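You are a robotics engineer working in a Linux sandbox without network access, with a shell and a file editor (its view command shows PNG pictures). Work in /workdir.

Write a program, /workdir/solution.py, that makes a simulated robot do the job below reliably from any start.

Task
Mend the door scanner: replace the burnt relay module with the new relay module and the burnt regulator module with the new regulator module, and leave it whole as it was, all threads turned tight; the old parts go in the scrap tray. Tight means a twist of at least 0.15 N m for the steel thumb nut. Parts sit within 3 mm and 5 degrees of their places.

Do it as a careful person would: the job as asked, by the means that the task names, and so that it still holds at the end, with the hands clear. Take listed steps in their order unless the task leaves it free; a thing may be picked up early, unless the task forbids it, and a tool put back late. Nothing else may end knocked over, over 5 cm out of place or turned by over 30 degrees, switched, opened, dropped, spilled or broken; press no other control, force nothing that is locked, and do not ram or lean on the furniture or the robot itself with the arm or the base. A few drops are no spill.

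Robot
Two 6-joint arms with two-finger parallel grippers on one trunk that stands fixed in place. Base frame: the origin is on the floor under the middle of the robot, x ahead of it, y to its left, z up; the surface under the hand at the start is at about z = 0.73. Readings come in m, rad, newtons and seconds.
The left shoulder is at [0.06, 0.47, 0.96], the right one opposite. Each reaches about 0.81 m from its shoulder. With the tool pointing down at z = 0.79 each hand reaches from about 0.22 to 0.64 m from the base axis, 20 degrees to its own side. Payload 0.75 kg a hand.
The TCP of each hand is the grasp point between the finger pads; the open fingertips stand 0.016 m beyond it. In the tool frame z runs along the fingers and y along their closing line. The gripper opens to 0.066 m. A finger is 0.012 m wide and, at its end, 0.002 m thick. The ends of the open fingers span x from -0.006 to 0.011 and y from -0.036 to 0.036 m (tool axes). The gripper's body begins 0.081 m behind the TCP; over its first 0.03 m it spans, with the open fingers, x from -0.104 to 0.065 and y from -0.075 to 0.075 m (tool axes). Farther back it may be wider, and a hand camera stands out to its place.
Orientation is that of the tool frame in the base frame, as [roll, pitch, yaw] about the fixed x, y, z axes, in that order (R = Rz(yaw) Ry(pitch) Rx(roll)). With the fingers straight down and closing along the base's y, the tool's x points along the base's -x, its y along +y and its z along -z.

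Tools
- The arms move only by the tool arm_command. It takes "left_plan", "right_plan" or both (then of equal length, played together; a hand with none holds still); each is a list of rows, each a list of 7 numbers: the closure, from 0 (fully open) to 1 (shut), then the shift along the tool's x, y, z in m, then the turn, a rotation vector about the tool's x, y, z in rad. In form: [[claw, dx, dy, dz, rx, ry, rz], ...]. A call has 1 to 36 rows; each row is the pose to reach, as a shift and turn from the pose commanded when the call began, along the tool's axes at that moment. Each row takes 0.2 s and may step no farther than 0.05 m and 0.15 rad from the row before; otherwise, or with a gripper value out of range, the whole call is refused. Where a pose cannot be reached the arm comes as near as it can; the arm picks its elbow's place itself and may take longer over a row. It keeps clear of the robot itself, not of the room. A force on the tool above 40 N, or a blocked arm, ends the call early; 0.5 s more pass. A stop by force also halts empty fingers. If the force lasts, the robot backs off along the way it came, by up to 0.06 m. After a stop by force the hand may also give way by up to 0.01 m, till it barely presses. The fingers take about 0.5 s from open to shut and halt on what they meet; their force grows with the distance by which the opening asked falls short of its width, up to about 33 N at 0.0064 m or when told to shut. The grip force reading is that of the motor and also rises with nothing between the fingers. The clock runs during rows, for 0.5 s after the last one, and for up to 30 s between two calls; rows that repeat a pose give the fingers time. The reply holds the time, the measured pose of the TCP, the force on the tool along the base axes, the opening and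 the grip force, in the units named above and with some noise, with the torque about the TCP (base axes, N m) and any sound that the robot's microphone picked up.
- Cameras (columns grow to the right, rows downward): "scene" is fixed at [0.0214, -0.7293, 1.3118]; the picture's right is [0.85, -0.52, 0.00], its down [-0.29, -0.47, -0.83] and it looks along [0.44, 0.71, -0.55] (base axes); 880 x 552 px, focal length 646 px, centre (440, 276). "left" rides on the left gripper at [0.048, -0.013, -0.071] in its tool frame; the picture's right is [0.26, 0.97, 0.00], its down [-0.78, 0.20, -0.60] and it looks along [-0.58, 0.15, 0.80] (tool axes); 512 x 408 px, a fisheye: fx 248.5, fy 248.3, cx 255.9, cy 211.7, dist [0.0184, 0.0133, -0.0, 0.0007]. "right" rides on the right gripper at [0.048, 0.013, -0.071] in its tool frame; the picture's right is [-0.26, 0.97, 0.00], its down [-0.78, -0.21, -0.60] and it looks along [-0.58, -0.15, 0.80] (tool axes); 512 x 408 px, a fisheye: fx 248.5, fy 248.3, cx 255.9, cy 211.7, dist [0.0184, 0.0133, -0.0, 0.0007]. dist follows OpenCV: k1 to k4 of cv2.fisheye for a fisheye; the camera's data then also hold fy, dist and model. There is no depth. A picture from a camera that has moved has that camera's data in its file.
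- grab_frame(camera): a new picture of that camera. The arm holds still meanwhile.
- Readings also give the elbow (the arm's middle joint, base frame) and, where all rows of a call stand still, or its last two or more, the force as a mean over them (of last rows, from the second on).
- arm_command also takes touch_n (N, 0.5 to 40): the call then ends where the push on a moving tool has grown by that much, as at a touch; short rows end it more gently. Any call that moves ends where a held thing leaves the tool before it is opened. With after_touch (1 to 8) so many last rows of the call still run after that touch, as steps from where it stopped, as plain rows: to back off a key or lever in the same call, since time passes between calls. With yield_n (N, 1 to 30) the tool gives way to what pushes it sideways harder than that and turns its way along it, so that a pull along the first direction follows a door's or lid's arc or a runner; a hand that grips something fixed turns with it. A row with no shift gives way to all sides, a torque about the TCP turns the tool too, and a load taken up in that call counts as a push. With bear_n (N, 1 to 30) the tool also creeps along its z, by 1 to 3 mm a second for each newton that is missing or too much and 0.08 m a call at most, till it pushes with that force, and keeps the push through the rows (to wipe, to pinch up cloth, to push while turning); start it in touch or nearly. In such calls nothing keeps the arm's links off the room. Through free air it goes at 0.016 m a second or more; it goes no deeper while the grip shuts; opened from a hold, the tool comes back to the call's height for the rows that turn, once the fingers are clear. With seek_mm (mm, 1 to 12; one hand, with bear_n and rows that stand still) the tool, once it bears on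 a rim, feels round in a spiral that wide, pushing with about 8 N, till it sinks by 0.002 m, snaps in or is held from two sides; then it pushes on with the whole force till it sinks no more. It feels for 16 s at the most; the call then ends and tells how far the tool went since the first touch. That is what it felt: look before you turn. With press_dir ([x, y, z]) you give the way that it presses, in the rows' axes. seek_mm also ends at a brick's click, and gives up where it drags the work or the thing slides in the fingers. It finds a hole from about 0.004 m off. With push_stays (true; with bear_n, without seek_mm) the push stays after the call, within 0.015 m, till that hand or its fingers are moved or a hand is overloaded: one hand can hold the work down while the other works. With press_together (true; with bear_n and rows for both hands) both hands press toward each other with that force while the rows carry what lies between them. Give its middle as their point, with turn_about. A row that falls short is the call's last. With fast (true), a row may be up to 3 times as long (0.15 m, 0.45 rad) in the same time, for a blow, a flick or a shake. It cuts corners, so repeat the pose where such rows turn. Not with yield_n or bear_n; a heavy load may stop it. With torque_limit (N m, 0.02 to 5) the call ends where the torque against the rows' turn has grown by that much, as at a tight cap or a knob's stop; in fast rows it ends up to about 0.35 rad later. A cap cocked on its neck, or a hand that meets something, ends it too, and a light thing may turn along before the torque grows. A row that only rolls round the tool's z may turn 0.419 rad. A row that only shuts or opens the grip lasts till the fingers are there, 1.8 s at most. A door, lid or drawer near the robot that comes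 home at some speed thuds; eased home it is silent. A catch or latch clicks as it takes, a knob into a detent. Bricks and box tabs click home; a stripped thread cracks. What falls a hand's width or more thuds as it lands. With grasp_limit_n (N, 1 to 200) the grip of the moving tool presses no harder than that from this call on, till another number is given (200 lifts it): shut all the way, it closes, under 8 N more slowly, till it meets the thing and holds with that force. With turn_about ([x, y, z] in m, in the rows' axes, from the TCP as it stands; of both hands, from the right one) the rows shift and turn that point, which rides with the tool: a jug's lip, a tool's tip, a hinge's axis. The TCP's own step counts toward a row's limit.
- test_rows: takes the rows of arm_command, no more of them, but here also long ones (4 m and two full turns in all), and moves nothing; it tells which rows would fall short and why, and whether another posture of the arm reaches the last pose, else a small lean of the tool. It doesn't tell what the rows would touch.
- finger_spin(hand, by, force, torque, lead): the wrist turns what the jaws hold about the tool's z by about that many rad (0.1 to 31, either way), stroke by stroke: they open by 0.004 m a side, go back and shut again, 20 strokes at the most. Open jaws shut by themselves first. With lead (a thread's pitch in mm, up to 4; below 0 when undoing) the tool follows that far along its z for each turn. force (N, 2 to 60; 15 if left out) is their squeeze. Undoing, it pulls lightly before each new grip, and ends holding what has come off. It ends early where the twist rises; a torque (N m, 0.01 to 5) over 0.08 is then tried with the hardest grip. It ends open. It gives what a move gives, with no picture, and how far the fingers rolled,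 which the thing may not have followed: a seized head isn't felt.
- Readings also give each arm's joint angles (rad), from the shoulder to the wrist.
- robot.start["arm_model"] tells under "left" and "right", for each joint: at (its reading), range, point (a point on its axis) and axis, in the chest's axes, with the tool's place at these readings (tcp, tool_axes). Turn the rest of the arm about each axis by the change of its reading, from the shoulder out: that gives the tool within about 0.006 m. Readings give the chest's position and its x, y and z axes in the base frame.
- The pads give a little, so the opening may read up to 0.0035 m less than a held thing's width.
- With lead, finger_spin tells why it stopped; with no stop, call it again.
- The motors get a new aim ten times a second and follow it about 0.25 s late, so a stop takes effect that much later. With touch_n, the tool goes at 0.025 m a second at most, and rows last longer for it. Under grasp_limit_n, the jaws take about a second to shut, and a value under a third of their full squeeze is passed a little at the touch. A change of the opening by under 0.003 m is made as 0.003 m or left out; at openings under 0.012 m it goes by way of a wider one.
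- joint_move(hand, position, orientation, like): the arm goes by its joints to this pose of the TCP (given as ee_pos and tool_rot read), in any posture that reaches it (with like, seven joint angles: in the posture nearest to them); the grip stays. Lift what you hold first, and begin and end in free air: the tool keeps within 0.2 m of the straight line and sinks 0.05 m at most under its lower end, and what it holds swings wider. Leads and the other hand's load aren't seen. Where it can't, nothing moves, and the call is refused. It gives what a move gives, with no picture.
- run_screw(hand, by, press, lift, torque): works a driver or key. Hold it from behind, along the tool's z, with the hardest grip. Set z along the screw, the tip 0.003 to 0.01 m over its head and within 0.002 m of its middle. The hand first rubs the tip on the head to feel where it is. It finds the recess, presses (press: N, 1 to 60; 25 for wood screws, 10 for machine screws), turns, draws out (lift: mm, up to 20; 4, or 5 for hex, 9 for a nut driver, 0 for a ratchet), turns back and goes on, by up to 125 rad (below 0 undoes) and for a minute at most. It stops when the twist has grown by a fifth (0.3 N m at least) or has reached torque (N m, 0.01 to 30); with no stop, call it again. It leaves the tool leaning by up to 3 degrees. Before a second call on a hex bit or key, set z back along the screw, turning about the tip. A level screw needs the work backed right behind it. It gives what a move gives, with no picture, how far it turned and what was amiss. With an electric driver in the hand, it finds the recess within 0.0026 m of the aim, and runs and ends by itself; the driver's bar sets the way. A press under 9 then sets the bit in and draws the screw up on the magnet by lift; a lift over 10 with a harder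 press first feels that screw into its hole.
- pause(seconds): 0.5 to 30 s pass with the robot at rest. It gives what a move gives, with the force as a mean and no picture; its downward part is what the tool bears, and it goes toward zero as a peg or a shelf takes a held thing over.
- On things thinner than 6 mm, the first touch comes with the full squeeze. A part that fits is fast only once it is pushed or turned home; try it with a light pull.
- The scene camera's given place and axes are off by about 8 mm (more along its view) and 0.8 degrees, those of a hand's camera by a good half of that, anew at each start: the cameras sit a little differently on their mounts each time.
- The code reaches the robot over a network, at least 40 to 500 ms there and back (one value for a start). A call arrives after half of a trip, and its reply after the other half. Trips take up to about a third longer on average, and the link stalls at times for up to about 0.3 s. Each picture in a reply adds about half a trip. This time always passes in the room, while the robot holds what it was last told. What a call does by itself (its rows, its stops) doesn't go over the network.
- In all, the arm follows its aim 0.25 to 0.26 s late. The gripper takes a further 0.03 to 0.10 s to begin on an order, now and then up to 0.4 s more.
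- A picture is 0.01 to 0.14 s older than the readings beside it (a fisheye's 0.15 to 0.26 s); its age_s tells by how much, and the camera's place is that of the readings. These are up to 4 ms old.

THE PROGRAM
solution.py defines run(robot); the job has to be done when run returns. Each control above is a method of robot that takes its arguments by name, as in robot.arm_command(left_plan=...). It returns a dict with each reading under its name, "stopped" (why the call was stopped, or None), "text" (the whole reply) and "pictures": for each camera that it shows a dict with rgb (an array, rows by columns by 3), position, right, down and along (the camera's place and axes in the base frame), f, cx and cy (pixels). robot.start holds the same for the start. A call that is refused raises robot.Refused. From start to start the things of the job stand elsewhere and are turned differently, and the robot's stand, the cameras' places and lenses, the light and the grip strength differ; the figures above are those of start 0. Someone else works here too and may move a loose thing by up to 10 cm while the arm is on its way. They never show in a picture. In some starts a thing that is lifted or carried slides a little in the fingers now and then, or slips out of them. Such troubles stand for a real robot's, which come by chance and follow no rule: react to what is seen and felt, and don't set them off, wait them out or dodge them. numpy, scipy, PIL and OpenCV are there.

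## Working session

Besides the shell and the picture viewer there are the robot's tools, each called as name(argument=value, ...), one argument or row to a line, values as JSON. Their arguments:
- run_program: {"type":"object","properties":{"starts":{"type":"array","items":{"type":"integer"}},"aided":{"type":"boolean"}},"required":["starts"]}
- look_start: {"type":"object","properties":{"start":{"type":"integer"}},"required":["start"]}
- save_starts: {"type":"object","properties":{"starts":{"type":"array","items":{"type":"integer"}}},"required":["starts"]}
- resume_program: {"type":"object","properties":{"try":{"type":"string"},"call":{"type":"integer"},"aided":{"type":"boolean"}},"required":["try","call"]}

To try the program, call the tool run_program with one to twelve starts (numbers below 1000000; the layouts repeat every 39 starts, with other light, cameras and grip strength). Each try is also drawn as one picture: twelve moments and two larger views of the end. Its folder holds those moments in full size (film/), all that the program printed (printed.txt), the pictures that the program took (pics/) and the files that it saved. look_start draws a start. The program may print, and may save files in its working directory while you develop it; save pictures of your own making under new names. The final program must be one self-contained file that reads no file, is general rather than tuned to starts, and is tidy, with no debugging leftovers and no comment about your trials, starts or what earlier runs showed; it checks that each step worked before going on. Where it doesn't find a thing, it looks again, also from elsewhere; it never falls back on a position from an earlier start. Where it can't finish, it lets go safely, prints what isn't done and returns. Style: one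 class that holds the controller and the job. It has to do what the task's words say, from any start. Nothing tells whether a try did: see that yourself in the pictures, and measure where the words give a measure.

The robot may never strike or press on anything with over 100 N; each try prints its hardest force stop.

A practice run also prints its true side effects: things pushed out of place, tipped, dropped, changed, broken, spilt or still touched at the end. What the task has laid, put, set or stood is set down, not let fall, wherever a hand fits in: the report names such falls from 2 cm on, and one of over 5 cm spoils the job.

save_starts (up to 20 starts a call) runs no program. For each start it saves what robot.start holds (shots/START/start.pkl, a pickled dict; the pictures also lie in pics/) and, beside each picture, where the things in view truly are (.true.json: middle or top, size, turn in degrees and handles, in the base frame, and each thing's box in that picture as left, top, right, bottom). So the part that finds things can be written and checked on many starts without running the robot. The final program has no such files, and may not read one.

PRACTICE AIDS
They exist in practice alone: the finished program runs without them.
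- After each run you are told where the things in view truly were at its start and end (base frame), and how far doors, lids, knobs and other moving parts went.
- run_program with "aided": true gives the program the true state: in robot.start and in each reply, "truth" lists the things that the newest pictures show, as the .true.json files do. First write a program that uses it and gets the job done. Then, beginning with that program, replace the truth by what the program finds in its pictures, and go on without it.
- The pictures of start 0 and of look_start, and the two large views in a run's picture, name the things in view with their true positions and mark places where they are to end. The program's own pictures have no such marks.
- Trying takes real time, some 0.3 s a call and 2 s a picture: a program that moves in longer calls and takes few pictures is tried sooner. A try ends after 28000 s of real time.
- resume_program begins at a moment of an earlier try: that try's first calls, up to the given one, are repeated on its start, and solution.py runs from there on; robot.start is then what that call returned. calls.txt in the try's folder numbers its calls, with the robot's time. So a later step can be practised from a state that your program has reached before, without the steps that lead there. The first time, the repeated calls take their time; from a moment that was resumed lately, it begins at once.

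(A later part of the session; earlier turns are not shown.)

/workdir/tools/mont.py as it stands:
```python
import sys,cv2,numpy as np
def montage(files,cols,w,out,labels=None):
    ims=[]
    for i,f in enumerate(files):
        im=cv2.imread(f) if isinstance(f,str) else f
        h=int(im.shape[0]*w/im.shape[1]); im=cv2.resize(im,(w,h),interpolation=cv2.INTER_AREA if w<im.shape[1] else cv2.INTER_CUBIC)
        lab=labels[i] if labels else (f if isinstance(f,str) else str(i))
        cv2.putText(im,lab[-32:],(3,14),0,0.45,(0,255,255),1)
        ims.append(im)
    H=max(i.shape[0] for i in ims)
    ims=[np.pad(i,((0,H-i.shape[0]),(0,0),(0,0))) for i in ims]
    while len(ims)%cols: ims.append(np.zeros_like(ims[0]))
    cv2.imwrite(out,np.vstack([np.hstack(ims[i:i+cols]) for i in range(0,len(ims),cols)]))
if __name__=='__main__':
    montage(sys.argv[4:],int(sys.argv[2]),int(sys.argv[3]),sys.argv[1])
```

```bash
cd /workdir; cat build.sh dev.sh; cat tools/devrun.py; cat tools/rp.py; cat tools/tr.py tools/jl.py tools/truths.py tools/stats.py; ls runs | tail -30
```

```text
#!/bin/sh
cd /workdir; cat src/1_geo.py src/2_arm.py src/3_ctl.py src/4_job.py > tools/mend.py
if [ "$1" = final ]; then cp tools/mend.py solution.py; fi
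#!/bin/sh
# usage: dev.sh "args for make_run"
cd /workdir; ./build.sh
cat > solution.py <<X
import sys; sys.path.insert(0,'/workdir/tools')
from devrun import *
run=make_run($1)
X
"""dev wrapper: logs everything, allows resume"""
import numpy as np, pickle, time, traceback, copy, sys
import mend
from mend import *
np.set_printoptions(precision=1,suppress=True,linewidth=200)
class Rec:
    def __init__(s,robot,n0=0):
        s._r=robot; s.start=robot.start; s.Refused=robot.Refused; s.n=n0; s.log={n0:('start',{},s._strip(robot.start))}; s.t=robot.start.get('time_s',0); s.truth=robot.start.get('truth'); s.last=robot.start
    def _strip(s,r):
        d=dict(r); d['pictures']={c:{k:v for k,v in p.items() if k!='rgb'} for c,p in r.get('pictures',{}).items()}; d.pop('text',None); return d
    def __getattr__(s,name):
        f=getattr(s._r,name)
        def g(**k):
            r=f(**k); s.n+=1; s.log[s.n]=(name,k,s._strip(r)); s.t=r.get('time_s',s.t)
            if name=='grab_frame' and r.get('truth') is not None: s.truth=r['truth']
            if r.get('heard'): print(f'   #{s.n} HEARD',r['heard'])
            if r.get('stopped'): print(f'   #{s.n} STOPPED',r['stopped'])
            return r
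        return g
TRUE={'scanner':'scanner back plate','cover':'scanner cover','new relay':'new relay module','new regulator':'new regulator module','burnt relay':'burnt relay module','burnt regulator':'burnt regulator module','left nut':'steel thumb nut','right nut':'steel thumb nut','scrap tray':'scrap tray','clamp':'clamp','coil board':'coil'}
def P(T): return f"({T[0,3]*1e3:.1f},{T[1,3]*1e3:.1f},{(T[2,3]-BOARD_TOP)*1e3:.1f}|{np.degrees(yaw_of(T)):.1f},t{np.degrees(np.arccos(min(1,abs(T[2,2])))):.1f})"
class Dev(Mender):
    depth=0
    def say(s,*a): print(f"#{s.robot.n} "+'  '*s.depth+' '.join(str(x) for x in a))
    def state(s): return pickle.dumps({k:v for k,v in s.__dict__.items() if k not in('robot','snaps','steps_log','depth','last_share','shares')})
    def look(s,hand):
        s.snaps[s.robot.n+1]=s.state()
        return super().look(hand)
    def tr(s,thing):
        if not s.robot.truth: return ''
        c=apply(s.pose(thing),np.mean(bounds([(thing.solids,np.eye(4))]),0))
        ts=[t for t in s.robot.truth if TRUE[thing.name] in t['name'] and 'centre' in t]
        if not ts: return 'T-'
        t=min(ts,key=lambda t:np.linalg.norm(np.array(t['centre'])-c))
        dy=(np.degrees(yaw_of(s.pose(thing)))-t['yaw']-90+180)%360-180
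        return f"err{(c-np.array(t['centre']))*1e3} dyaw {dy:.1f} tilt {t['tilt']}"
    def learn(s,view,item,model,least,guess=None):
        before=s.pose(item); rel=inverse(view.pose)@before
        f=mend.fit; got=[]
        def spy(*a): r=f(*a); got.append(r); return r
        mend.fit=spy
        try: ok=super().learn(view,item,model,least,guess)
        finally: mend.fit=f
        m,sh,_=got[0]; d=difference(m@before,before)
        if not(ok and hasattr(item,'arm')): s.say(f"see {view.hand.name[0]} {item.name}: {'ok' if ok else 'NO'} {sh if sh is None else round(sh,2)} d{d[:3]*1e3}{np.degrees(d[3:])} {P(s.pose(item))}", s.tr(item) if not hasattr(item,'arm') else '')
        return ok
    def match(s,view,thing,pose,spread):
        r=super().match(view,thing,pose,spread); s.say(f"match {thing.name} {r[0]:.2f} {P(r[1])}"); return r
    def settle(s,hand,goal,near=0.0007,point=np.zeros(3)):
        n=s.robot.n; super().settle(hand,goal,near,point); d=difference(goal@frame(point),s.pose(hand)@frame(point))
        s.say(f"settle {hand.name[0]} {s.robot.n-n} calls miss{d[:3]*1e3}{np.degrees(d[3:])}")
    def grip(s,hand,opening,*a,**k):
        super().grip(hand,opening,*a,**k); s.say(f"grip {hand.name[0]} {opening*1e3:.0f} {a} -> {hand.width*1e3:.1f}")
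    def attempt(s,step,*a):
        s.steps_log.append((s.robot.n,step.__name__,s.state()))
        s.say(f"===== STEP {len(s.steps_log)-1} {step.__name__} {[getattr(x,'name',x) for x in a]} t={s.robot.t:.0f}")
        return super().attempt(step,*a)
def traced(name):
    def f(s,*a,**k):
        s.say(name,*[P(x) if isinstance(x,np.ndarray) and x.shape==(4,4) else getattr(x,'name',x) for x in a],k or '')
        s.depth+=1
        try: return getattr(Mender,name)(s,*a,**k)
        finally: s.depth-=1
    return f
for n in 'pick set_down slip_on wiggle_in hold_down pull tighten free_hands put_aside seek look_over inspect move release'.split():
    if hasattr(Mender,n): setattr(Dev,n,traced(n))
def make_run(resume=None,step=0,stop=None,cls=Dev):
    def run(robot):
        t0=time.process_time(); out=sys.stdout; sys.stdout=open('trace.txt','w')
        if resume:
            log=pickle.load(open(f'/workdir/runs/{resume}/steps.pkl','rb')); n0,_,st=log[step]
            M=cls.__new__(cls); M.__dict__.update(pickle.loads(st)); M.robot=Rec(robot,n0); M.steps_log=log[:step]
            for t in M.things.values(): t.__dict__.update(PARTS[t.name])
        else:
            M=cls.__new__(cls); M.steps_log=[]; M.snaps={}; M.__init__(Rec(robot))
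        M.snaps={}; M.troubles=[]
        def pr(*a): print(*a); M.troubles.append(f'#{M.robot.n} '+' '.join(map(str,a))[:150])
        mend.print=pr
        allsteps=list(Mender.steps(M)); M.steps=lambda: allsteps[step:stop]
        st=M.state; M.state=lambda: pickle.dumps({k:v for k,v in M.__dict__.items() if k not in('robot','snaps','steps_log','depth','steps','state','troubles')})
        try: M.mend()
        except Exception: M.troubles.append(traceback.format_exc()[-700:])
        sys.stdout.flush(); sys.stdout=out; print('SUMMARY',*M.troubles,sep='\n'); print('END calls',M.robot.n,'time',M.robot.t,'cpu',time.process_time()-t0)
        pickle.dump(M.robot.log,open('log.pkl','wb')); pickle.dump(M.snaps,open('snaps.pkl','wb')); pickle.dump(M.steps_log,open('steps.pkl','wb'))
    return run
"""offline replay of a picture of a run"""
import sys,glob,pickle,os,re
sys.path.insert(0,'/workdir/tools')
import numpy as np, cv2
from devrun import *
import mend
from mont import montage
class Run:
    def __init__(s,name):
        s.dir=glob.glob(f'/workdir/runs/{name}*')[0]
        s.log=pickle.load(open(s.dir+'/log.pkl','rb')); s.snaps=pickle.load(open(s.dir+'/snaps.pkl','rb'))
        fs=sorted([f for f in glob.glob(s.dir+'/pics/*.png') if 'scene' not in f],key=lambda f:int(os.path.basename(f).split('_')[0]))
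        ns=[n for n in sorted(s.log) if s.log[n][0]=='grab_frame' and s.log[n][1]['camera']!='scene']
        s.files=dict(zip(ns,fs[len(fs)-len(ns):]))
    def rgb(s,n): return cv2.imread(s.files[n])[:,:,::-1].copy()
    def at(s,n,cls=Dev):
        M=cls.__new__(cls); M.__dict__.update(pickle.loads(s.snaps[n])); M.snaps={}
        for t in M.things.values(): t.__dict__.update(PARTS[t.name])
        _,k,r=s.log[n]; M.robot=SimpleNamespace(n=n,truth=r.get('truth'))
        hand=[h for h in M.hands if h.name==k['camera']][0]
        pic=dict(r['pictures'][hand.name],rgb=s.rgb(n))
        return M,M.view_of(hand,pic)
def draw(view,bodies,others=[],S=3,crop=True,im=None,pad=20):
    if im is None: im=cv2.resize(view.rgb[:,:,::-1].astype(np.uint8),None,fx=S,fy=S,interpolation=cv2.INTER_CUBIC)
    e=edges_seen(view,bodies,others,0.012)
    if len(e.points)==0: return im
    px=pixels_of(view,e.points); off,cl=measure(view,e,px,2)
    for p,o,c in zip(px,off,cl):
        cv2.circle(im,tuple(np.round(((p+0.5)*S-0.5)*16).astype(int)),16,(0,255,0) if (c>0.4 and abs(o)<1) else (0,0,255),-1,cv2.LINE_AA,4)
    if crop:
        a=np.maximum(px.min(0)-pad,0)*S; b=(px.max(0)+pad)*S
        im=im[int(a[1]):int(b[1]),int(a[0]):int(b[0])]
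    return im
def fitbox(im,w,h):
    s=min(w/im.shape[1],h/im.shape[0]); im=cv2.resize(im,None,fx=s,fy=s,interpolation=cv2.INTER_AREA if s<1 else cv2.INTER_CUBIC)
    o=np.zeros((h,w,3),np.uint8); o[:im.shape[0],:im.shape[1]]=im[:h,:w]; return o
def sheet(ims,cols,w,h,labels=None,out='/workdir/view/m1.png'): montage([fitbox(i,w,h) for i in ims],cols,w,out,labels)
if __name__=='__main__':
    # rp.py run cols n n n:thing ...
    R=Run(sys.argv[1]); cols=int(sys.argv[2]); ims=[]
    for a in sys.argv[3:]:
        n,*t=a.split(':'); n=int(n); n=min(R.files,key=lambda m:abs(m-n))
        if t:
            M,v=R.at(n); th=[x for k,x in M.things.items() if t[0] in k][0]
            if len(t)>1: M.loosen(th,0.001*FLAT); M.see(v,th)
            ims.append(draw(v,M.bodies(th),M.others(th)))
        else: ims.append(R.rgb(n)[:,:,::-1])
    w=min(768,1536//cols); sheet(ims,cols,w,int(w*0.8),sys.argv[3:])
import sys,re,glob
a,b=int(sys.argv[2]),int(sys.argv[3]); n=0
skip=sys.argv[4:] 
for l in open(glob.glob(f'/workdir/runs/{sys.argv[1]}*')[0]+'/trace.txt'):
    m=re.match(r'\s*#(\d+)',l)
    if m: n=int(m[1])
    if a<=n<=b and not any(k in l for k in skip): print(re.sub(r'  +',' ',l.rstrip())[:190])
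import sys,pickle,glob,numpy as np
np.set_printoptions(precision=3,suppress=True,linewidth=220)
L=pickle.load(open(glob.glob(f'/workdir/runs/{sys.argv[1]}*')[0]+'/log.pkl','rb'))
for n in range(int(sys.argv[2]),int(sys.argv[3])+1):
    name,k,r=L[n]
    if name!='arm_command': print(n,name,k); continue
    h='left' if 'left_plan' in k else 'right'; p=k[h+'_plan']
    print(n,h[0],len(p),np.array(p[-1]),{a:b for a,b in k.items() if 'plan' not in a and a!='fast'},'ee',np.array(r[h+'_ee_pos']),'q',np.array(r[h+'_joint angles'])[[0,1,3,4,5,6]],'F',r[h+'_wrist_force'],'Tz',r[h+'_wrist_torque'][2],'w',r[h+'_width'],(r['stopped'] or '')[:30])
import sys,pickle,glob,numpy as np
L=pickle.load(open(glob.glob(f'/workdir/runs/{sys.argv[1]}*')[0]+'/log.pkl','rb'))
last=None; a,b=(int(sys.argv[3]),int(sys.argv[4])) if len(sys.argv)>3 else (0,9999)
for n in sorted(L):
    ts=[t for t in L[n][2].get('truth') or [] if sys.argv[2] in t['name']]
    if not ts or not a<=n<=b: continue
    cur=[(tuple(t['centre']),t.get('yaw'),t.get('tilt')) for t in ts]
    if last is None or len(cur)!=len(last) or any(np.abs(np.subtract(c[0],l[0])).max()>0.0015 or abs(c[2]-l[2])>2 for c,l in zip(cur,last)): print(n,cur); last=cur
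import sys,re,glob,numpy as np,collections
sh=collections.defaultdict(list); tries=collections.defaultdict(list)
for pat in sys.argv[1:]:
  for d in sorted(glob.glob(f'/workdir/runs/{pat}*')):
    step=''; cur=None
    for l in open(d+'/trace.txt'):
        m=re.search(r'STEP \d+ (\w+) \[(.*?)\]',l)
        if m: step=m[1]+' '+m[2].split(',')[0].strip("'"); cur=None
        m=re.search(r'see [lr] ([a-z ]+): (ok|NO) ([\d.]+)',l)
        if m: sh[(step,m[1])].append(float(m[3]))
        m=re.search(r'(slip_on|wiggle_in) (left|right) ([a-z ]+?)( \(| $)',l)
        if m: cur=m[3]; tries[cur].append(0); ind=len(l.split(' ',1)[1])-len(l.split(' ',1)[1].lstrip())
        elif cur and re.match(r'#\d+ '+' '*(ind+2)+'settle',l): tries[cur][-1]+=1
        elif cur and re.match(r'#\d+ '+' '*ind+r'\S',l): cur=None
for k,v in sh.items(): print(k,len(v),np.round(np.percentile(v,[0,10,50]),2))
for k,v in tries.items(): print(k,v)
019_start2
020_start2
021_start2
022_start2
023_start2
024_start2
025_start0
025_start14
025_start23
025_start4
026_start23
026_start4
027_start1
027_start3
027_start5
027_start6
027_start7
027_start8
028_start10
028_start11
028_start12
028_start13
028_start15
028_start17
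028_start19
028_start20
028_start21
028_start22
028_start24
028_start9
```

```bash
cd /workdir && ./dev.sh "" && cat solution.py && df -h /workdir | tail -1 && du -sh runs
```

```text
import sys; sys.path.insert(0,'/workdir/tools')
from devrun import *
run=make_run()
/dev/vda        252G  3.7G   78G   5% /
2.1G	runs
```

run_program(
  starts=[25,26,27,28,29,30,31],
  aided=true,
)

```text
start 25: the program ran to its end; ended at 545 s after 295 calls; force stops 0; side effects: none; picture: runs/029_start25/film.png
truly, at the start (base frame, m): scanner cover middle [0.418, -0.015, 0.774], turned -90.0 degrees; new relay module middle [0.291, 0.178, 0.753], turned 41.0 degrees; new regulator module middle [0.393, 0.276, 0.753], turned 32.0 degrees; steel thumb nut middle [0.418, 0.051, 0.808], turned -90.0 degrees; steel thumb nut middle [0.418, -0.081, 0.808], turned -90.0 degrees; door scrap top [0.329, -0.315, 0.745], turned -90.0 degrees; scanner back plate middle [0.418, -0.015, 0.776], turned -90.0 degrees; grey project board middle [0.406, -0.015, 0.735], turned -90.0 degrees; scrap tray middle [0.329, -0.315, 0.755], turned -90.0 degrees; leaflet middle [0.676, -0.015, 0.863], turned -90.0 degrees
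truly, at the end (base frame, m): scanner cover middle [0.418, -0.015, 0.774], turned -90.0 degrees; new relay module middle [0.291, 0.178, 0.753], turned 41.0 degrees; new regulator module middle [0.393, 0.276, 0.753], turned 32.0 degrees; steel thumb nut middle [0.418, 0.051, 0.808], turned -90.0 degrees; steel thumb nut middle [0.418, -0.081, 0.808], turned -90.0 degrees; door scrap top [0.329, -0.315, 0.745], turned -90.0 degrees; scrap tray middle [0.329, -0.315, 0.755], turned -90.0 degrees; scanner back plate middle [0.418, -0.015, 0.776], turned -90.0 degrees; grey project board middle [0.406, -0.015, 0.735], turned -90.0 degrees
SUMMARY
#59 Trouble: can't find the new relay
#117 Trouble: can't find the new relay
#175 Trouble: can't find the new relay
#234 Trouble: can't find the new relay
#292 Trouble: can't find the new relay
#295 Not done: find the parts; bring the scanner within reach; calibrate the left arm; calibrate the right arm; take off the left nut; take off the right n
END calls 295 time 545.4 cpu 86.61543954199999

start 26: the program ran to its end; ended at 1413 s after 735 calls; force stops 0; side effects: none; picture: runs/029_start26/film.png
truly, at the start (base frame, m): scanner cover middle [0.468, 0.085, 0.774], turned -90.0 degrees; new relay module middle [0.299, 0.269, 0.753], turned 101.0 degrees; new regulator module middle [0.383, 0.383, 0.753], turned 73.0 degrees; steel thumb nut middle [0.468, 0.151, 0.808], turned -90.0 degrees; steel thumb nut middle [0.468, 0.019, 0.808], turned -90.0 degrees; door scrap top [0.379, -0.215, 0.745], turned -90.0 degrees; scanner back plate middle [0.468, 0.085, 0.776], turned -90.0 degrees; grey project board middle [0.456, 0.085, 0.735], turned -90.0 degrees; scrap tray middle [0.379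, -0.215, 0.755], turned -90.0 degrees; leaflet middle [0.733, 0.07, 0.863], turned -90.0 degrees
truly, at the end (base frame, m): scanner cover middle [0.469, 0.084, 0.774], turned -89.0 degrees; steel thumb nut middle [0.468, 0.15, 0.808], turned -67.0 degrees; steel thumb nut middle [0.469, 0.018, 0.808], turned -60.0 degrees; burnt relay module middle [0.381, -0.18, 0.757], turned -90.0 degrees; burnt regulator module middle [0.382, -0.246, 0.757], turned -91.0 degrees; door scrap top [0.379, -0.215, 0.745], turned -90.0 degrees; scrap tray middle [0.379, -0.215, 0.755], turned -90.0 degrees; scanner back plate middle [0.468, 0.084, 0.776], turned -89.0 degrees; grey project board middle [0.456, 0.085, 0.735], turned -90.0 degrees
SUMMARY
#735 The scanner is mended.
END calls 735 time 1412.9 cpu 49.027163457

start 27: the program ran to its end; ended at 1153 s after 750 calls; force stops 0; side effects: none; picture: runs/029_start27/film.png
truly, at the start (base frame, m): scanner cover middle [0.468, 0.035, 0.774], turned -90.0 degrees; new relay module middle [0.446, 0.225, 0.753], turned 28.0 degrees; new regulator module middle [0.368, 0.356, 0.753], turned 117.0 degrees; steel thumb nut middle [0.468, 0.101, 0.808], turned -90.0 degrees; steel thumb nut middle [0.468, -0.031, 0.808], turned -90.0 degrees; door scrap top [0.379, -0.265, 0.745], turned -90.0 degrees; scrap tray middle [0.379, -0.265, 0.755], turned -90.0 degrees; scanner back plate middle [0.468, 0.035, 0.776], turned -90.0 degrees; grey project board middle [0.456, 0.035, 0.735], turned -90.0 degrees
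truly, at the end (base frame, m): scanner cover middle [0.47, 0.035, 0.774], turned -89.0 degrees; steel thumb nut middle [0.468, 0.1, 0.808], turned -68.0 degrees; steel thumb nut middle [0.47, -0.032, 0.808], turned -67.0 degrees; burnt relay module middle [0.38, -0.232, 0.757], turned -90.0 degrees; burnt regulator module middle [0.379, -0.296, 0.757], turned -90.0 degrees; door scrap top [0.379, -0.265, 0.745], turned -90.0 degrees; scrap tray middle [0.379, -0.265, 0.755], turned -90.0 degrees; scanner back plate middle [0.469, 0.034, 0.776], turned -89.0 degrees; grey project board middle [0.456, 0.035, 0.735], turned -90.0 degrees
SUMMARY
#750 The scanner is mended.
END calls 750 time 1152.5 cpu 48.740723404

start 28: the program ran to its end; ended at 943 s after 549 calls; force stops 0; side effects: door plate was pushed out of place; picture: runs/029_start28/film.png
truly, at the start (base frame, m): scanner cover middle [0.418, -0.065, 0.774], turned -90.0 degrees; new relay module middle [0.342, 0.042, 0.753], turned 171.0 degrees; new regulator module middle [0.36, 0.156, 0.753], turned 105.0 degrees; steel thumb nut middle [0.418, 0.001, 0.808], turned -90.0 degrees; steel thumb nut middle [0.418, -0.131, 0.808], turned -90.0 degrees; door scrap top [0.329, -0.365, 0.745], turned -90.0 degrees; scanner back plate middle [0.418, -0.065, 0.776], turned -90.0 degrees; grey project board middle [0.406, -0.065, 0.735], turned -90.0 degrees; scrap tray middle [0.329, -0.365, 0.755], turned -90.0 degrees; leaflet middle [0.685, -0.081, 0.863], turned -91.0 degrees
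truly, at the end (base frame, m): coil board middle [0.372, -0.003, 0.787], turned -89.0 degrees; scanner cover middle [0.373, -0.001, 0.782], turned -91.0 degrees; new relay module middle [0.269, -0.005, 0.753], turned -90.0 degrees; new regulator module middle [0.36, 0.156, 0.753], turned 105.0 degrees; steel thumb nut middle [0.269, 0.067, 0.748], turned 139.0 degrees; steel thumb nut middle [0.377, -0.172, 0.748], turned 146.0 degrees; door scrap top [0.329, -0.365, 0.745], turned -90.0 degrees; scrap tray middle [0.329, -0.365, 0.755], turned -90.0 degrees; grey project board middle [0.406, -0.065, 0.735], turned -90.0 degrees; scanner back plate middle [0.372, -0.003, 0.776], turned -89.0 degrees; leaflet middle [0.685, -0.081, 0.863], turned -91.0 degrees; blue plug middle [0.424, 0.692, 0.736], turned 90.0 degrees
SUMMARY
#23 Trouble: the new relay isn't where it was
#36 Trouble: the new relay isn't where it was
#279 Trouble: the right hand was stopped: stopped in row 9 (right hand): the held thing left the tool; the commanded pose is now the measured one
#289 Trouble: the scanner isn't where it was
#353 Trouble: can't find the scanner
#416 Trouble: can't find the scanner
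#479 Trouble: can't find the scanner
#546 Trouble: can't find the scanner
#549 Not done: take off the coil board; take off the clamp; put the burnt relay in the tray; plug in the new relay; put the burnt regulator in the tray; pl
END calls 549 time 943.1 cpu 67.148492553

start 29: the program ran to its end; ended at 1436 s after 785 calls; force stops 0; side effects: none; picture: runs/029_start29/film.png
truly, at the start (base frame, m): scanner cover middle [0.468, 0.035, 0.774], turned -90.0 degrees; new relay module middle [0.494, 0.217, 0.753], turned 42.0 degrees; new regulator module middle [0.302, 0.348, 0.753], turned -114.0 degrees; steel thumb nut middle [0.468, 0.101, 0.808], turned -90.0 degrees; steel thumb nut middle [0.469, -0.031, 0.808], turned -90.0 degrees; door scrap top [0.379, -0.265, 0.745], turned -90.0 degrees; scrap tray middle [0.379, -0.265, 0.755], turned -90.0 degrees; scanner back plate middle [0.468, 0.035, 0.776], turned -90.0 degrees; grey project board middle [0.456, 0.035, 0.735], turned -90.0 degrees
truly, at the end (base frame, m): scanner cover middle [0.467, 0.035, 0.774], turned -91.0 degrees; steel thumb nut middle [0.468, 0.1, 0.808], turned -66.0 degrees; steel thumb nut middle [0.465, -0.032, 0.808], turned -79.0 degrees; burnt relay module middle [0.38, -0.233, 0.757], turned -90.0 degrees; burnt regulator module middle [0.378, -0.298, 0.757], turned -90.0 degrees; door scrap top [0.379, -0.265, 0.745], turned -90.0 degrees; scrap tray middle [0.379, -0.265, 0.755], turned -90.0 degrees; scanner back plate middle [0.467, 0.034, 0.776], turned -91.0 degrees; grey project board middle [0.456, 0.035, 0.735], turned -90.0 degrees
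SUMMARY
#314 Trouble: the left hand was stopped: stopped in row 6 (left hand): the held thing left the tool; the commanded pose is now the measured one
#455 Trouble: the new regulator isn't where it was
#785 The scanner is mended.
END calls 785 time 1435.6 cpu 63.483096836

start 30: the program ran to its end; ended at 1344 s after 812 calls; force stops 0; side effects: none; picture: runs/029_start30/film.png
truly, at the start (base frame, m): scanner cover middle [0.469, -0.065, 0.774], turned -90.0 degrees; new relay module middle [0.337, 0.125, 0.753], turned 65.0 degrees; new regulator module middle [0.432, 0.145, 0.753], turned -109.0 degrees; steel thumb nut middle [0.468, 0.001, 0.808], turned -90.0 degrees; steel thumb nut middle [0.469, -0.131, 0.808], turned -90.0 degrees; door scrap top [0.379, -0.365, 0.745], turned -90.0 degrees; scanner back plate middle [0.469, -0.065, 0.776], turned -90.0 degrees; grey project board middle [0.456, -0.065, 0.735], turned -90.0 degrees; scrap tray middle [0.379, -0.365, 0.755], turned -90.0 degrees
truly, at the end (base frame, m): scanner cover middle [0.469, -0.061, 0.774], turned -91.0 degrees; steel thumb nut middle [0.469, 0.004, 0.808], turned -61.0 degrees; burnt relay module middle [0.377, -0.332, 0.757], turned -91.0 degrees; burnt regulator module middle [0.377, -0.397, 0.757], turned -90.0 degrees; door scrap top [0.379, -0.365, 0.745], turned -90.0 degrees; scrap tray middle [0.379, -0.365, 0.755], turned -90.0 degrees; scanner back plate middle [0.469, -0.062, 0.776], turned -91.0 degrees; grey project board middle [0.456, -0.065, 0.735], turned -90.0 degrees
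SUMMARY
#682 Trouble: the right nut isn't where it was
#812 The scanner is mended.
END calls 812 time 1344.2 cpu 54.800850984

start 31: the program ran to its end; ended at 1174 s after 731 calls; force stops 0; side effects: door plate was pushed out of place; picture: runs/029_start31/film.png
truly, at the start (base frame, m): scanner cover middle [0.418, -0.115, 0.774], turned -90.0 degrees; new relay module middle [0.267, 0.012, 0.753], turned 111.0 degrees; new regulator module middle [0.408, 0.11, 0.753], turned -52.0 degrees; steel thumb nut middle [0.418, -0.049, 0.808], turned -90.0 degrees; steel thumb nut middle [0.418, -0.181, 0.808], turned -90.0 degrees; door scrap top [0.329, -0.415, 0.745], turned -90.0 degrees; scanner back plate middle [0.418, -0.115, 0.776], turned -90.0 degrees; grey project board middle [0.406, -0.115, 0.735], turned -90.0 degrees; scrap tray middle [0.329, -0.415, 0.755], turned -90.0 degrees; leaflet middle [0.676, -0.115, 0.863], turned -90.0 degrees
truly, at the end (base frame, m): module clamp middle [0.237, -0.136, 0.747], turned -93.0 degrees; coil board middle [0.492, 0.102, 0.748], turned -91.0 degrees; scanner cover middle [0.493, -0.104, 0.768], turned -91.0 degrees; new relay module middle [0.367, 0.028, 0.763], turned -89.0 degrees; new regulator module middle [0.367, -0.029, 0.763], turned -89.0 degrees; steel thumb nut middle [0.379, 0.174, 0.748], turned 162.0 degrees; steel thumb nut middle [0.372, -0.17, 0.748], turned 143.0 degrees; burnt relay module middle [0.332, -0.383, 0.757], turned -91.0 degrees; burnt regulator module middle [0.331, -0.445, 0.757], turned -90.0 degrees; door scrap top [0.329, -0.415, 0.745], turned -90.0 degrees; scrap tray middle [0.329, -0.415, 0.755], turned -90.0 degrees; grey project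 board middle [0.406, -0.115, 0.735], turned -90.0 degrees; scanner back plate middle [0.367, 0.0, 0.776], turned -89.0 degrees; leaflet middle [0.676, -0.115, 0.863], turned -90.0 degrees
SUMMARY
#337 Trouble: the new relay isn't where it was
#476 Trouble: the clamp isn't where it was
#539 Trouble: the clamp isn't where it was
#602 Trouble: the clamp isn't where it was
#665 Trouble: the clamp isn't where it was
#728 Trouble: the clamp isn't where it was
#731 Not done: put the clamp back; put the coil board back; put the cover back; screw the left nut tight; screw the right nut tight; put the scanner back i
END calls 731 time 1173.9 cpu 69.861406971
```

```bash
cd /workdir && python3 tools/tr.py 029_start25 0 60 settle | head -70; python3 tools/rp.py 029_start25 3 7 9 11 13 15 17
```

```text
#0 ===== STEP 0 survey [] t=0
#4 seek
#4 look_over left [0.4 0.2] 0.17 0
#6 match scanner 0.12 (460.1,11.5,6.1|75.2,t2.0)
#6 match scanner 0.17 (584.3,-45.8,3.3|60.4,t0.6)
#6 match scanner 0.32 (587.0,-130.8,16.6|47.3,t1.1)
#6 match new relay 0.11 (373.5,281.8,-3.9|121.2,t0.6)
#6 match new relay 0.07 (373.5,281.9,-3.5|-59.1,t0.6)
#6 match new regulator 0.73 (373.5,281.1,-1.6|121.6,t1.5)
#6 match new regulator 0.31 (373.0,280.5,-0.4|-58.3,t0.3)
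#6 match new regulator 0.23 (380.4,267.3,1.3|-56.9,t0.1)
#6 match new regulator 0.19 (379.8,269.3,5.7|121.3,t0.9)
#6 match new regulator 0.20 (350.2,266.3,0.4|121.0,t0.1)
#6 match new regulator 0.21 (350.3,266.2,-0.0|-58.2,t0.3)
#6 see l new regulator: ok 0.75 d[-0.2 1. -1.9][0.3 4.1 1.6] (374.1,280.6,-0.2|123.1,t3.8) err[-18.1 4.6 -0.2] dyaw 1.1 tilt 0
#6 look_over right [ 0.4 -0.2] 0.17 0
#9 match scanner 0.94 (428.1,-23.4,-5.7|-2.8,t1.6)
#9 match scanner 0.20 (615.4,-87.3,-2.9|-45.1,t1.6)
#9 match scanner 0.31 (238.8,51.7,8.0|-2.6,t2.6)
#9 see r scanner: ok 0.94 d[ 2. 3.6 -5.7][-1.4 -0.5 0. ] (426.9,-19.6,0.0|-3.4,t0.0) err[ 8.9 -4.6 0.5] dyaw -3.4 tilt 0
#9 match new relay 0.22 (357.9,-327.5,2.1|177.9,t0.5)
#9 match new relay 0.05 (359.9,-327.2,2.5|11.6,t0.3)
#9 match new relay 0.15 (350.3,-255.1,-0.3|-73.8,t0.3)
#9 match new relay 0.15 (350.7,-257.3,3.6|105.7,t0.3)
#9 match new relay 0.09 (378.1,-363.7,2.8|44.4,t0.6)
#9 match new relay 0.03 (375.1,-363.4,-0.4|-135.2,t0.0)
#9 match scrap tray 0.68 (319.3,-315.4,-1.2|-3.4,t0.8)
#9 match scrap tray 0.02 (400.7,-277.1,1.9|-78.6,t0.1)
#9 match scrap tray 0.03 (341.1,-244.5,0.3|44.6,t0.2)
#9 see r scrap tray: ok 0.69 d[-0.6 -0.4 0. ][-0. -0. -0.] (319.1,-315.0,0.0|-3.4,t0.0) err[-9.9 -0. 0. ] dyaw -3.4 tilt 0
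#9 look_over left [0.4 0.3] 0.17 0
#12 match new relay 0.25 (276.6,158.2,-1.9|-45.6,t0.8)
#12 match new relay 0.40 (278.5,157.0,1.6|134.9,t1.3)
#12 match new relay 0.08 (378.4,270.5,-2.0|-60.0,t0.1)
#12 match new relay 0.08 (378.4,270.5,-2.1|119.8,t0.0)
#12 match new relay 0.29 (273.4,142.7,-14.9|46.0,t0.7)
#12 match new relay 0.28 (275.2,143.0,-18.2|-134.4,t0.8)
#12 look_over right [ 0.4 -0.3] 0.17 0
#15 match new relay 0.13 (300.4,-252.6,-2.5|-14.1,t0.7)
#15 match new relay 0.11 (298.8,-252.5,-1.6|165.5,t0.1)
#15 match new relay 0.18 (373.8,-258.4,-3.3|-166.5,t0.2)
#15 match new relay 0.13 (372.9,-257.5,-1.9|12.9,t0.3)
#15 match new relay 0.27 (291.3,-369.1,1.9|-2.4,t1.0)
#15 match new relay 0.22 (291.2,-366.7,-2.4|179.4,t0.1)
#15 look_over left [0.5 0.2] 0.17 0
#18 look_over right [ 0.5 -0.2] 0.17 0
#21 look_over left [0.3 0.1] 0.17 0
#24 match new relay 0.44 (275.7,190.6,-1.2|133.0,t1.5)
#24 match new relay 0.37 (275.4,190.3,0.1|-47.0,t1.6)
#24 match new relay 0.05 (352.4,-236.1,-0.3|-165.3,t0.1)
#24 match new relay 0.08 (352.5,-236.0,-0.3|14.7,t0.1)
#24 match new relay 0.00 (361.5,-274.8,0.0|-165.0,t0.0)
#24 match new relay 0.00 (361.5,-274.8,0.0|15.0,t0.0)
#24 look_over right [ 0.3 -0.1] 0.17 0
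#27 match new relay 0.07 (354.3,-265.3,-2.1|-120.4,t0.1)
#27 match new relay 0.04 (354.7,-265.7,0.2|59.8,t0.1)
#27 match new relay 0.02 (352.4,-304.2,-0.5|-105.0,t0.1)
#27 match new relay 0.03 (352.4,-304.3,-0.3|75.0,t0.0)
#27 match new relay 0.04 (309.3,-263.2,-0.5|29.6,t0.1)
#27 match new relay 0.05 (309.1,-263.2,-0.4|-150.3,t0.1)
#27 look_over left [0.4 0.2] 0.17 2.0
#31 match new relay 0.18 (266.4,177.2,-3.4|132.5,t0.2)
#31 match new relay 0.12 (266.5,177.3,-3.3|-47.0,t0.2)
#31 look_over right [ 0.4 -0.2] 0.17 2.0
#35 match new relay 0.04 (290.7,-260.9,0.0|-119.9,t0.1)
#35 match new relay 0.07 (290.4,-260.9,0.4|60.4,t0.2)
#35 match new relay 0.08 (297.6,-382.0,2.0|-14.7,t0.1)
#35 match new relay 0.08 (297.7,-382.1,2.5|165.2,t0.2)
#35 match new relay 0.21 (352.0,-384.5,3.2|179.1,t0.1)
#35 match new relay 0.14 (351.7,-384.5,3.3|-0.8,t0.1)
```

View /workdir/view/m1.png

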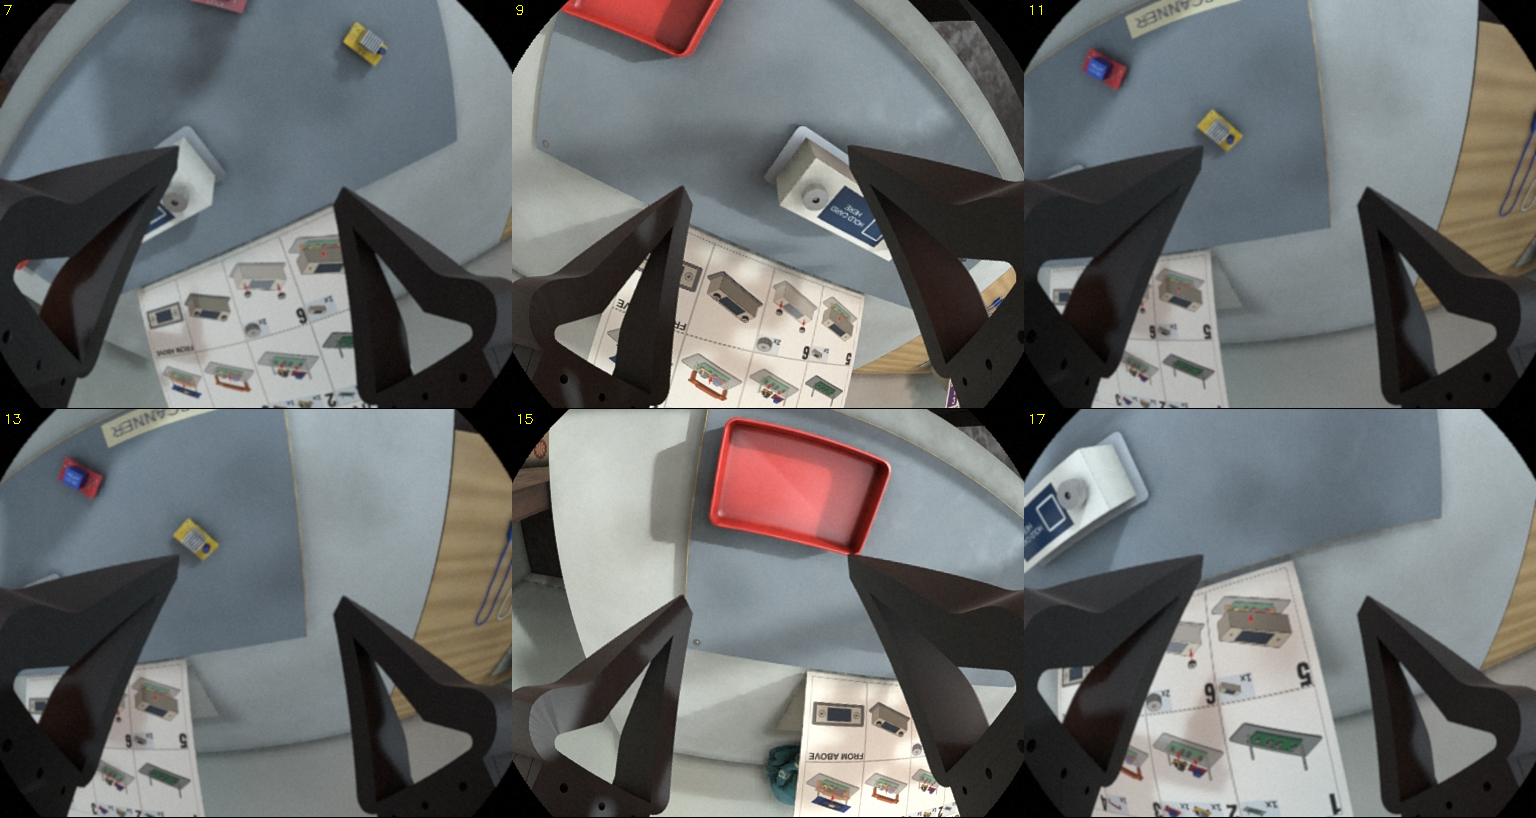

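```bash
cd /workdir && python3 tools/tr.py 029_start28 15 40 settle | head -40; echo; python3 tools/tr.py 029_start28 262 292 | head -40; python3 tools/truths.py 029_start28 cover 200 300; python3 tools/jl.py 029_start28 270 285; python3 tools/rp.py 029_start28 3 23 36 274 285 289 292
```

```text
#16 see r scanner: ok 0.71 d[ 0.3 0.2 -0.1][ 0. -0.1 -0.1] (417.1,-63.8,0.0|-0.4,t0.0) err[-0.9 1.2 0.5] dyaw -0.4 tilt 0
#16 ===== STEP 1 bring_scanner [] t=29
#16 put_aside new relay
#16 inspect new relay
#16 look_over left [0.4 0. 0.7] 0.07 0
#20 see l new relay: ok 0.58 d[-6. -5.3 2.2][ 0.8 0.9 -0.3] (344.7,47.6,-1.6|-99.2,t1.4) err[ 2.9 5.4 -1.7] dyaw -0.2 tilt 0
#20 match new relay 0.58 (344.7,47.5,-1.0|-99.2,t1.4)
#20 match new relay 0.36 (344.7,47.6,-1.0|80.8,t1.6)
#20 move new relay (272.1,1.2,0.0|0.0,t0.0) {'yaws': array([0. , 1.6, 3.1, 4.7]), 'lean': 0.75}
#20 pick left new relay (2.0,0.0,-729.0|0.0,t0.0)
#23 see l new relay: NO 0.34 d[0.3 0.4 0.2][ 0.1 -0. 0. ] (344.7,47.6,-1.6|-99.2,t1.4) err[ 2.9 5.4 -1.7] dyaw -0.2 tilt 0
#23 see l new relay: NO 0.35 d[0.3 0.4 0.2][ 0. -0. 0.1] (344.7,47.6,-1.6|-99.2,t1.4) err[ 2.9 5.4 -1.7] dyaw -0.2 tilt 0
Trouble: the new relay isn't where it was
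#23 free_hands
#24 grip l 34 () -> 34.0
#27 seek [array([0.3, 0. , 0.7])]
#27 look_over left [0.3 0. 0.7] 0.17 0
#30 match new relay 0.41 (343.8,48.9,-0.1|-98.6,t0.4)
#30 match new relay 0.36 (343.8,48.9,-0.1|81.4,t0.4)
#30 match new relay 0.14 (363.2,160.5,-1.6|14.8,t0.7)
#30 match new relay 0.20 (363.2,160.5,-2.0|-164.9,t0.6)
#30 look_over left [0.4 0.2] 0.17 0
#32 match new relay 0.71 (345.6,47.9,-1.9|-97.5,t0.7)
#32 match new relay 0.53 (345.3,46.1,2.0|84.7,t0.7)
#32 match new relay 0.10 (364.3,159.1,-0.1|-164.9,t0.1)
#32 match new relay 0.11 (362.9,158.8,-0.7|15.0,t0.2)
#32 match new relay 0.24 (313.4,55.0,0.1|-101.9,t0.4)
#32 match new relay 0.24 (313.5,54.9,-0.0|77.7,t0.2)
#32 see l new relay: ok 0.71 d[ 0.2 -1. -1.4][-0.6 -1.3 -1. ] (345.7,48.0,-0.9|-98.5,t1.4) err[ 3.4 6.2 -1. ] dyaw 0.5 tilt 0
#32 put_aside new relay
#32 inspect new relay
#32 look_over left [0.3 0. 0.7] 0.07 0
#34 see l new relay: ok 0.5 d[-1. -0.1 -0.2][ 1.2 1.7 -0.2] (344.9,47.9,-1.0|-98.8,t0.7) err[ 3. 5.8 -1.1] dyaw 0.2 tilt 0
#34 match new relay 0.50 (344.8,47.9,-0.8|-98.9,t0.8)
#34 match new relay 0.25 (344.2,44.5,-0.6|81.1,t1.6)
#34 move new relay (272.1,1.2,0.0|0.0,t0.0) {'yaws': array([0. , 1.6, 3.1, 4.7]), 'lean': 0.75}
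#34 pick left new relay (2.0,0.0,-729.0|0.0,t0.0)
#36 see l new relay: NO 0.35 d[0.4 0.1 0.4][ 0.1 0.3 -0.3] (344.9,47.9,-1.0|-98.8,t0.7) err[ 3. 5.8 -1.1] dyaw 0.2 tilt 0
#36 see l new relay: NO 0.35 d[0.5 0.1 0.5][ 0.1 0.2 -0.3] (344.9,47.9,-1.0|-98.8,t0.7) err[ 3. 5.8 -1.1] dyaw 0.2 tilt 0
Trouble: the new relay isn't where it was

#262 match scanner 0.83 (373.1,0.6,0.0|-0.3,t0.3)
#262 set_down right right nut (377.1,-168.8,0.0|44.2,t0.0)
#264 see r right nut: ok 0.67 d[-0.2 -0.2 -0. ][-0.3 0.4 0. ] (376.8,-168.5,86.2|44.4,t0.3) err[-0.2 3.6 0.3] dyaw 167.4 tilt 0
#265 settle r 1 calls miss[ 1.2 -0.1 0.1][ 0.1 -0.3 0.1]
#266 release right right nut None (376.1,-168.2,0.0|44.1,t0.0)
#267 grip r 39 () -> 39.2
#269 see r right nut: ok 0.84 d[ 0.3 -0.2 0.1][-0. 0. 0.] (376.3,-168.3,0.0|44.1,t0.0) err[-0.7 3.7 0. ] dyaw 168.1 tilt 0
#269 ===== STEP 6 take_off ['cover'] t=466
#269 move cover (492.1,-98.8,0.0|0.0,t0.0)
#269 pick right cover (0.0,0.0,-702.0|0.0,t0.0)
#273 see r scanner: ok 0.92 d[-0.3 -0.4 0.2][-0. 0. -0.2] (372.9,0.7,0.0|-0.2,t0.0) err[0.9 3.7 0.5] dyaw -1.2 tilt 0
#275 see r scanner: ok 0.93 d[-0.2 -0.2 0. ][-0.1 -0. -0. ] (372.7,0.6,0.0|-0.2,t0.0) err[0.7 3.6 0.5] dyaw -1.2 tilt 0
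#276 settle r 1 calls miss[-0.3 -0.2 -0.2][-0. 0.1 0.1]
#277 settle r 1 calls miss[-0.5 -0.1 0.5][-0. 0.1 0.1]
#278 grip r 0 () -> 57.2
#278 set_down right cover (492.1,-98.8,0.0|0.0,t0.0)
 #279 STOPPED stopped in row 9 (right hand): the held thing left the tool; the commanded pose is now the measured one
Trouble: the right hand was stopped: stopped in row 9 (right hand): the held thing left the tool; the commanded pose is now the measured one
#279 free_hands
#280 grip r 18 () -> 18.0
#283 seek [array([0.4, 0. , 0.7])]
#283 look_over left [0.4 0. 0.7] 0.17 0
#286 match cover 0.87 (373.8,4.4,13.3|-2.0,t5.2)
#286 match cover 0.20 (605.6,-242.0,5.5|49.4,t1.4)
#286 match cover 0.16 (633.3,-123.5,-2.3|52.1,t4.0)
#286 see l cover: ok 0.47 d[ 3. -3.1 0.1][-0. -0. -2.2] (379.2,-0.9,0.0|-4.3,t0.0) err[ 6.2 0.1 -14. ] dyaw -3.3 tilt 6
#286 ===== STEP 7 take_off ['coil board'] t=493
#286 move coil board (487.1,96.2,0.0|0.0,t0.0)
#286 pick left coil board (0.0,0.0,-730.7|0.0,t0.0)
#289 see l scanner: NO 0.22 d[-0.7 0.2 0. ][0. 0. 0.4] (372.7,0.6,0.0|-0.2,t0.0) err[0.7 3.6 0.5] dyaw -1.2 tilt 0
#289 see l scanner: NO 0.2 d[-0.5 2.2 0. ][0. 0. 0.8] (372.7,0.6,0.0|-0.2,t0.0) err[0.7 3.6 0.5] dyaw -1.2 tilt 0
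Trouble: the scanner isn't where it was
#289 free_hands
#290 grip l 33 () -> 32.6
200 [((0.374, -0.002, 0.774), -88.0, 0)]
252 [((0.372, -0.003, 0.774), -89.0, 0)]
279 [((0.373, -0.001, 0.782), -91.0, 6)]
270 r 5 [ 0.    -0.002 -0.001 -0.049  0.    -0.001  0.002] {} ee [ 0.38  -0.165  0.84 ] q [ 0.768  0.459  1.686 -0.019  0.977  0.005] F [0.0, 0.4, -3.5] Tz 0.01 w 0.066 
271 r 6 [ 0.    -0.061  0.074  0.007  0.023  0.022  1.406] {} ee [ 0.376 -0.069  0.845] q [ 0.913  0.663  1.3   -0.024  1.168  1.555] F [-4.8, -6.4, 0.4] Tz 0.0 w 0.066 
272 r 6 [ 0.     0.044  0.049 -0.004  0.003 -0.004  0.941] {} ee [ 0.371 -0.002  0.848] q [ 0.993  0.867  0.906 -0.026  1.363  2.573] F [-5.1, -8.7, -0.4] Tz 0.0 w 0.066 
273 grab_frame {'camera': 'right'}
274 r 3 [ 0.    -0.004  0.     0.026  0.005 -0.002  0.009] {} ee [ 0.371 -0.003  0.826] q [ 0.991  0.883  0.953 -0.024  1.297  2.576] F [0.9, 0.9, 2.3] Tz -0.01 w 0.066 
275 grab_frame {'camera': 'right'}
276 r 4 [ 0.     0.001 -0.002  0.022 -0.    -0.001 -0.006] {} ee [ 0.371 -0.003  0.804] q [ 0.991  0.913  0.97  -0.024  1.25   2.578] F [1.6, 1.6, 3.1] Tz 0.04 w 0.066 
277 r 2 [ 0.    -0.    -0.     0.003  0.001 -0.001  0.   ] {} ee [ 0.371 -0.003  0.801] q [ 0.991  0.918  0.972 -0.024  1.243  2.578] F [0.7, 0.4, 1.7] Tz 0.02 w 0.066 
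278 r 2 [ 1. -0.  0. -0.  0.  0.  0.] {'grasp_limit_n': 200} ee [ 0.371 -0.003  0.801] q [ 0.991  0.918  0.972 -0.024  1.243  2.578] F [-2.4, -3.3, 3.7] Tz 0.02 w 0.0572 
279 r 10 [ 1.     0.003  0.004 -0.095 -0.019  0.028  0.005] {} ee [ 0.371 -0.003  0.873] q [ 0.991  0.838  0.878 -0.024  1.419  2.581] F [4.7, 5.4, 0.0] Tz -0.04 w 0.0 stopped in row 9 (right hand):
280 r 2 [ 0.727  0.    -0.    -0.     0.     0.     0.   ] {'grasp_limit_n': 200} ee [ 0.371 -0.003  0.872] q [ 0.991  0.838  0.881 -0.024  1.415  2.581] F [4.2, 5.8, 1.2] Tz -0.02 w 0.018 
281 r 5 [ 0.727  0.002  0.    -0.032 -0.007  0.025  0.005] {} ee [ 0.369 -0.003  0.893] q [ 0.991  0.826  0.838 -0.016  1.477  2.581] F [2.0, 2.2, -2.5] Tz 0.01 w 0.018 
282 r 8 [ 0.727 -0.188 -0.017 -0.018  0.009 -0.005 -0.977] {} ee [ 0.348 -0.186  0.918] q [ 0.78   0.232  1.752 -0.003  1.143  1.4  ] F [4.4, 4.8, -0.4] Tz 0.0 w 0.018 
283 r 7 [ 0.727 -0.055 -0.101 -0.013  0.006 -0.006 -0.609] {} ee [ 0.335 -0.301  0.93 ] q [ 0.552 -0.035  2.063 -0.003  1.093  0.562] F [4.4, 3.6, -0.1] Tz 0.02 w 0.018 
284 l 7 [ 0.    -0.018 -0.174  0.005 -0.014  0.003  0.622] {} ee [0.349 0.128 0.924] q [ 0.894  0.374  1.517 -0.056  1.264  0.328] F [-3.6, 5.3, -0.9] Tz 0.03 w 0.0656 
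285 l 7 [ 0.    -0.08  -0.092 -0.    -0.011  0.003  0.419] {} ee [0.366 0.006 0.918] q [ 1.011  0.819  0.763 -0.065  1.578  0.012] F [-5.4, 9.5, -1.9] Tz -0.01 w 0.0656 
```

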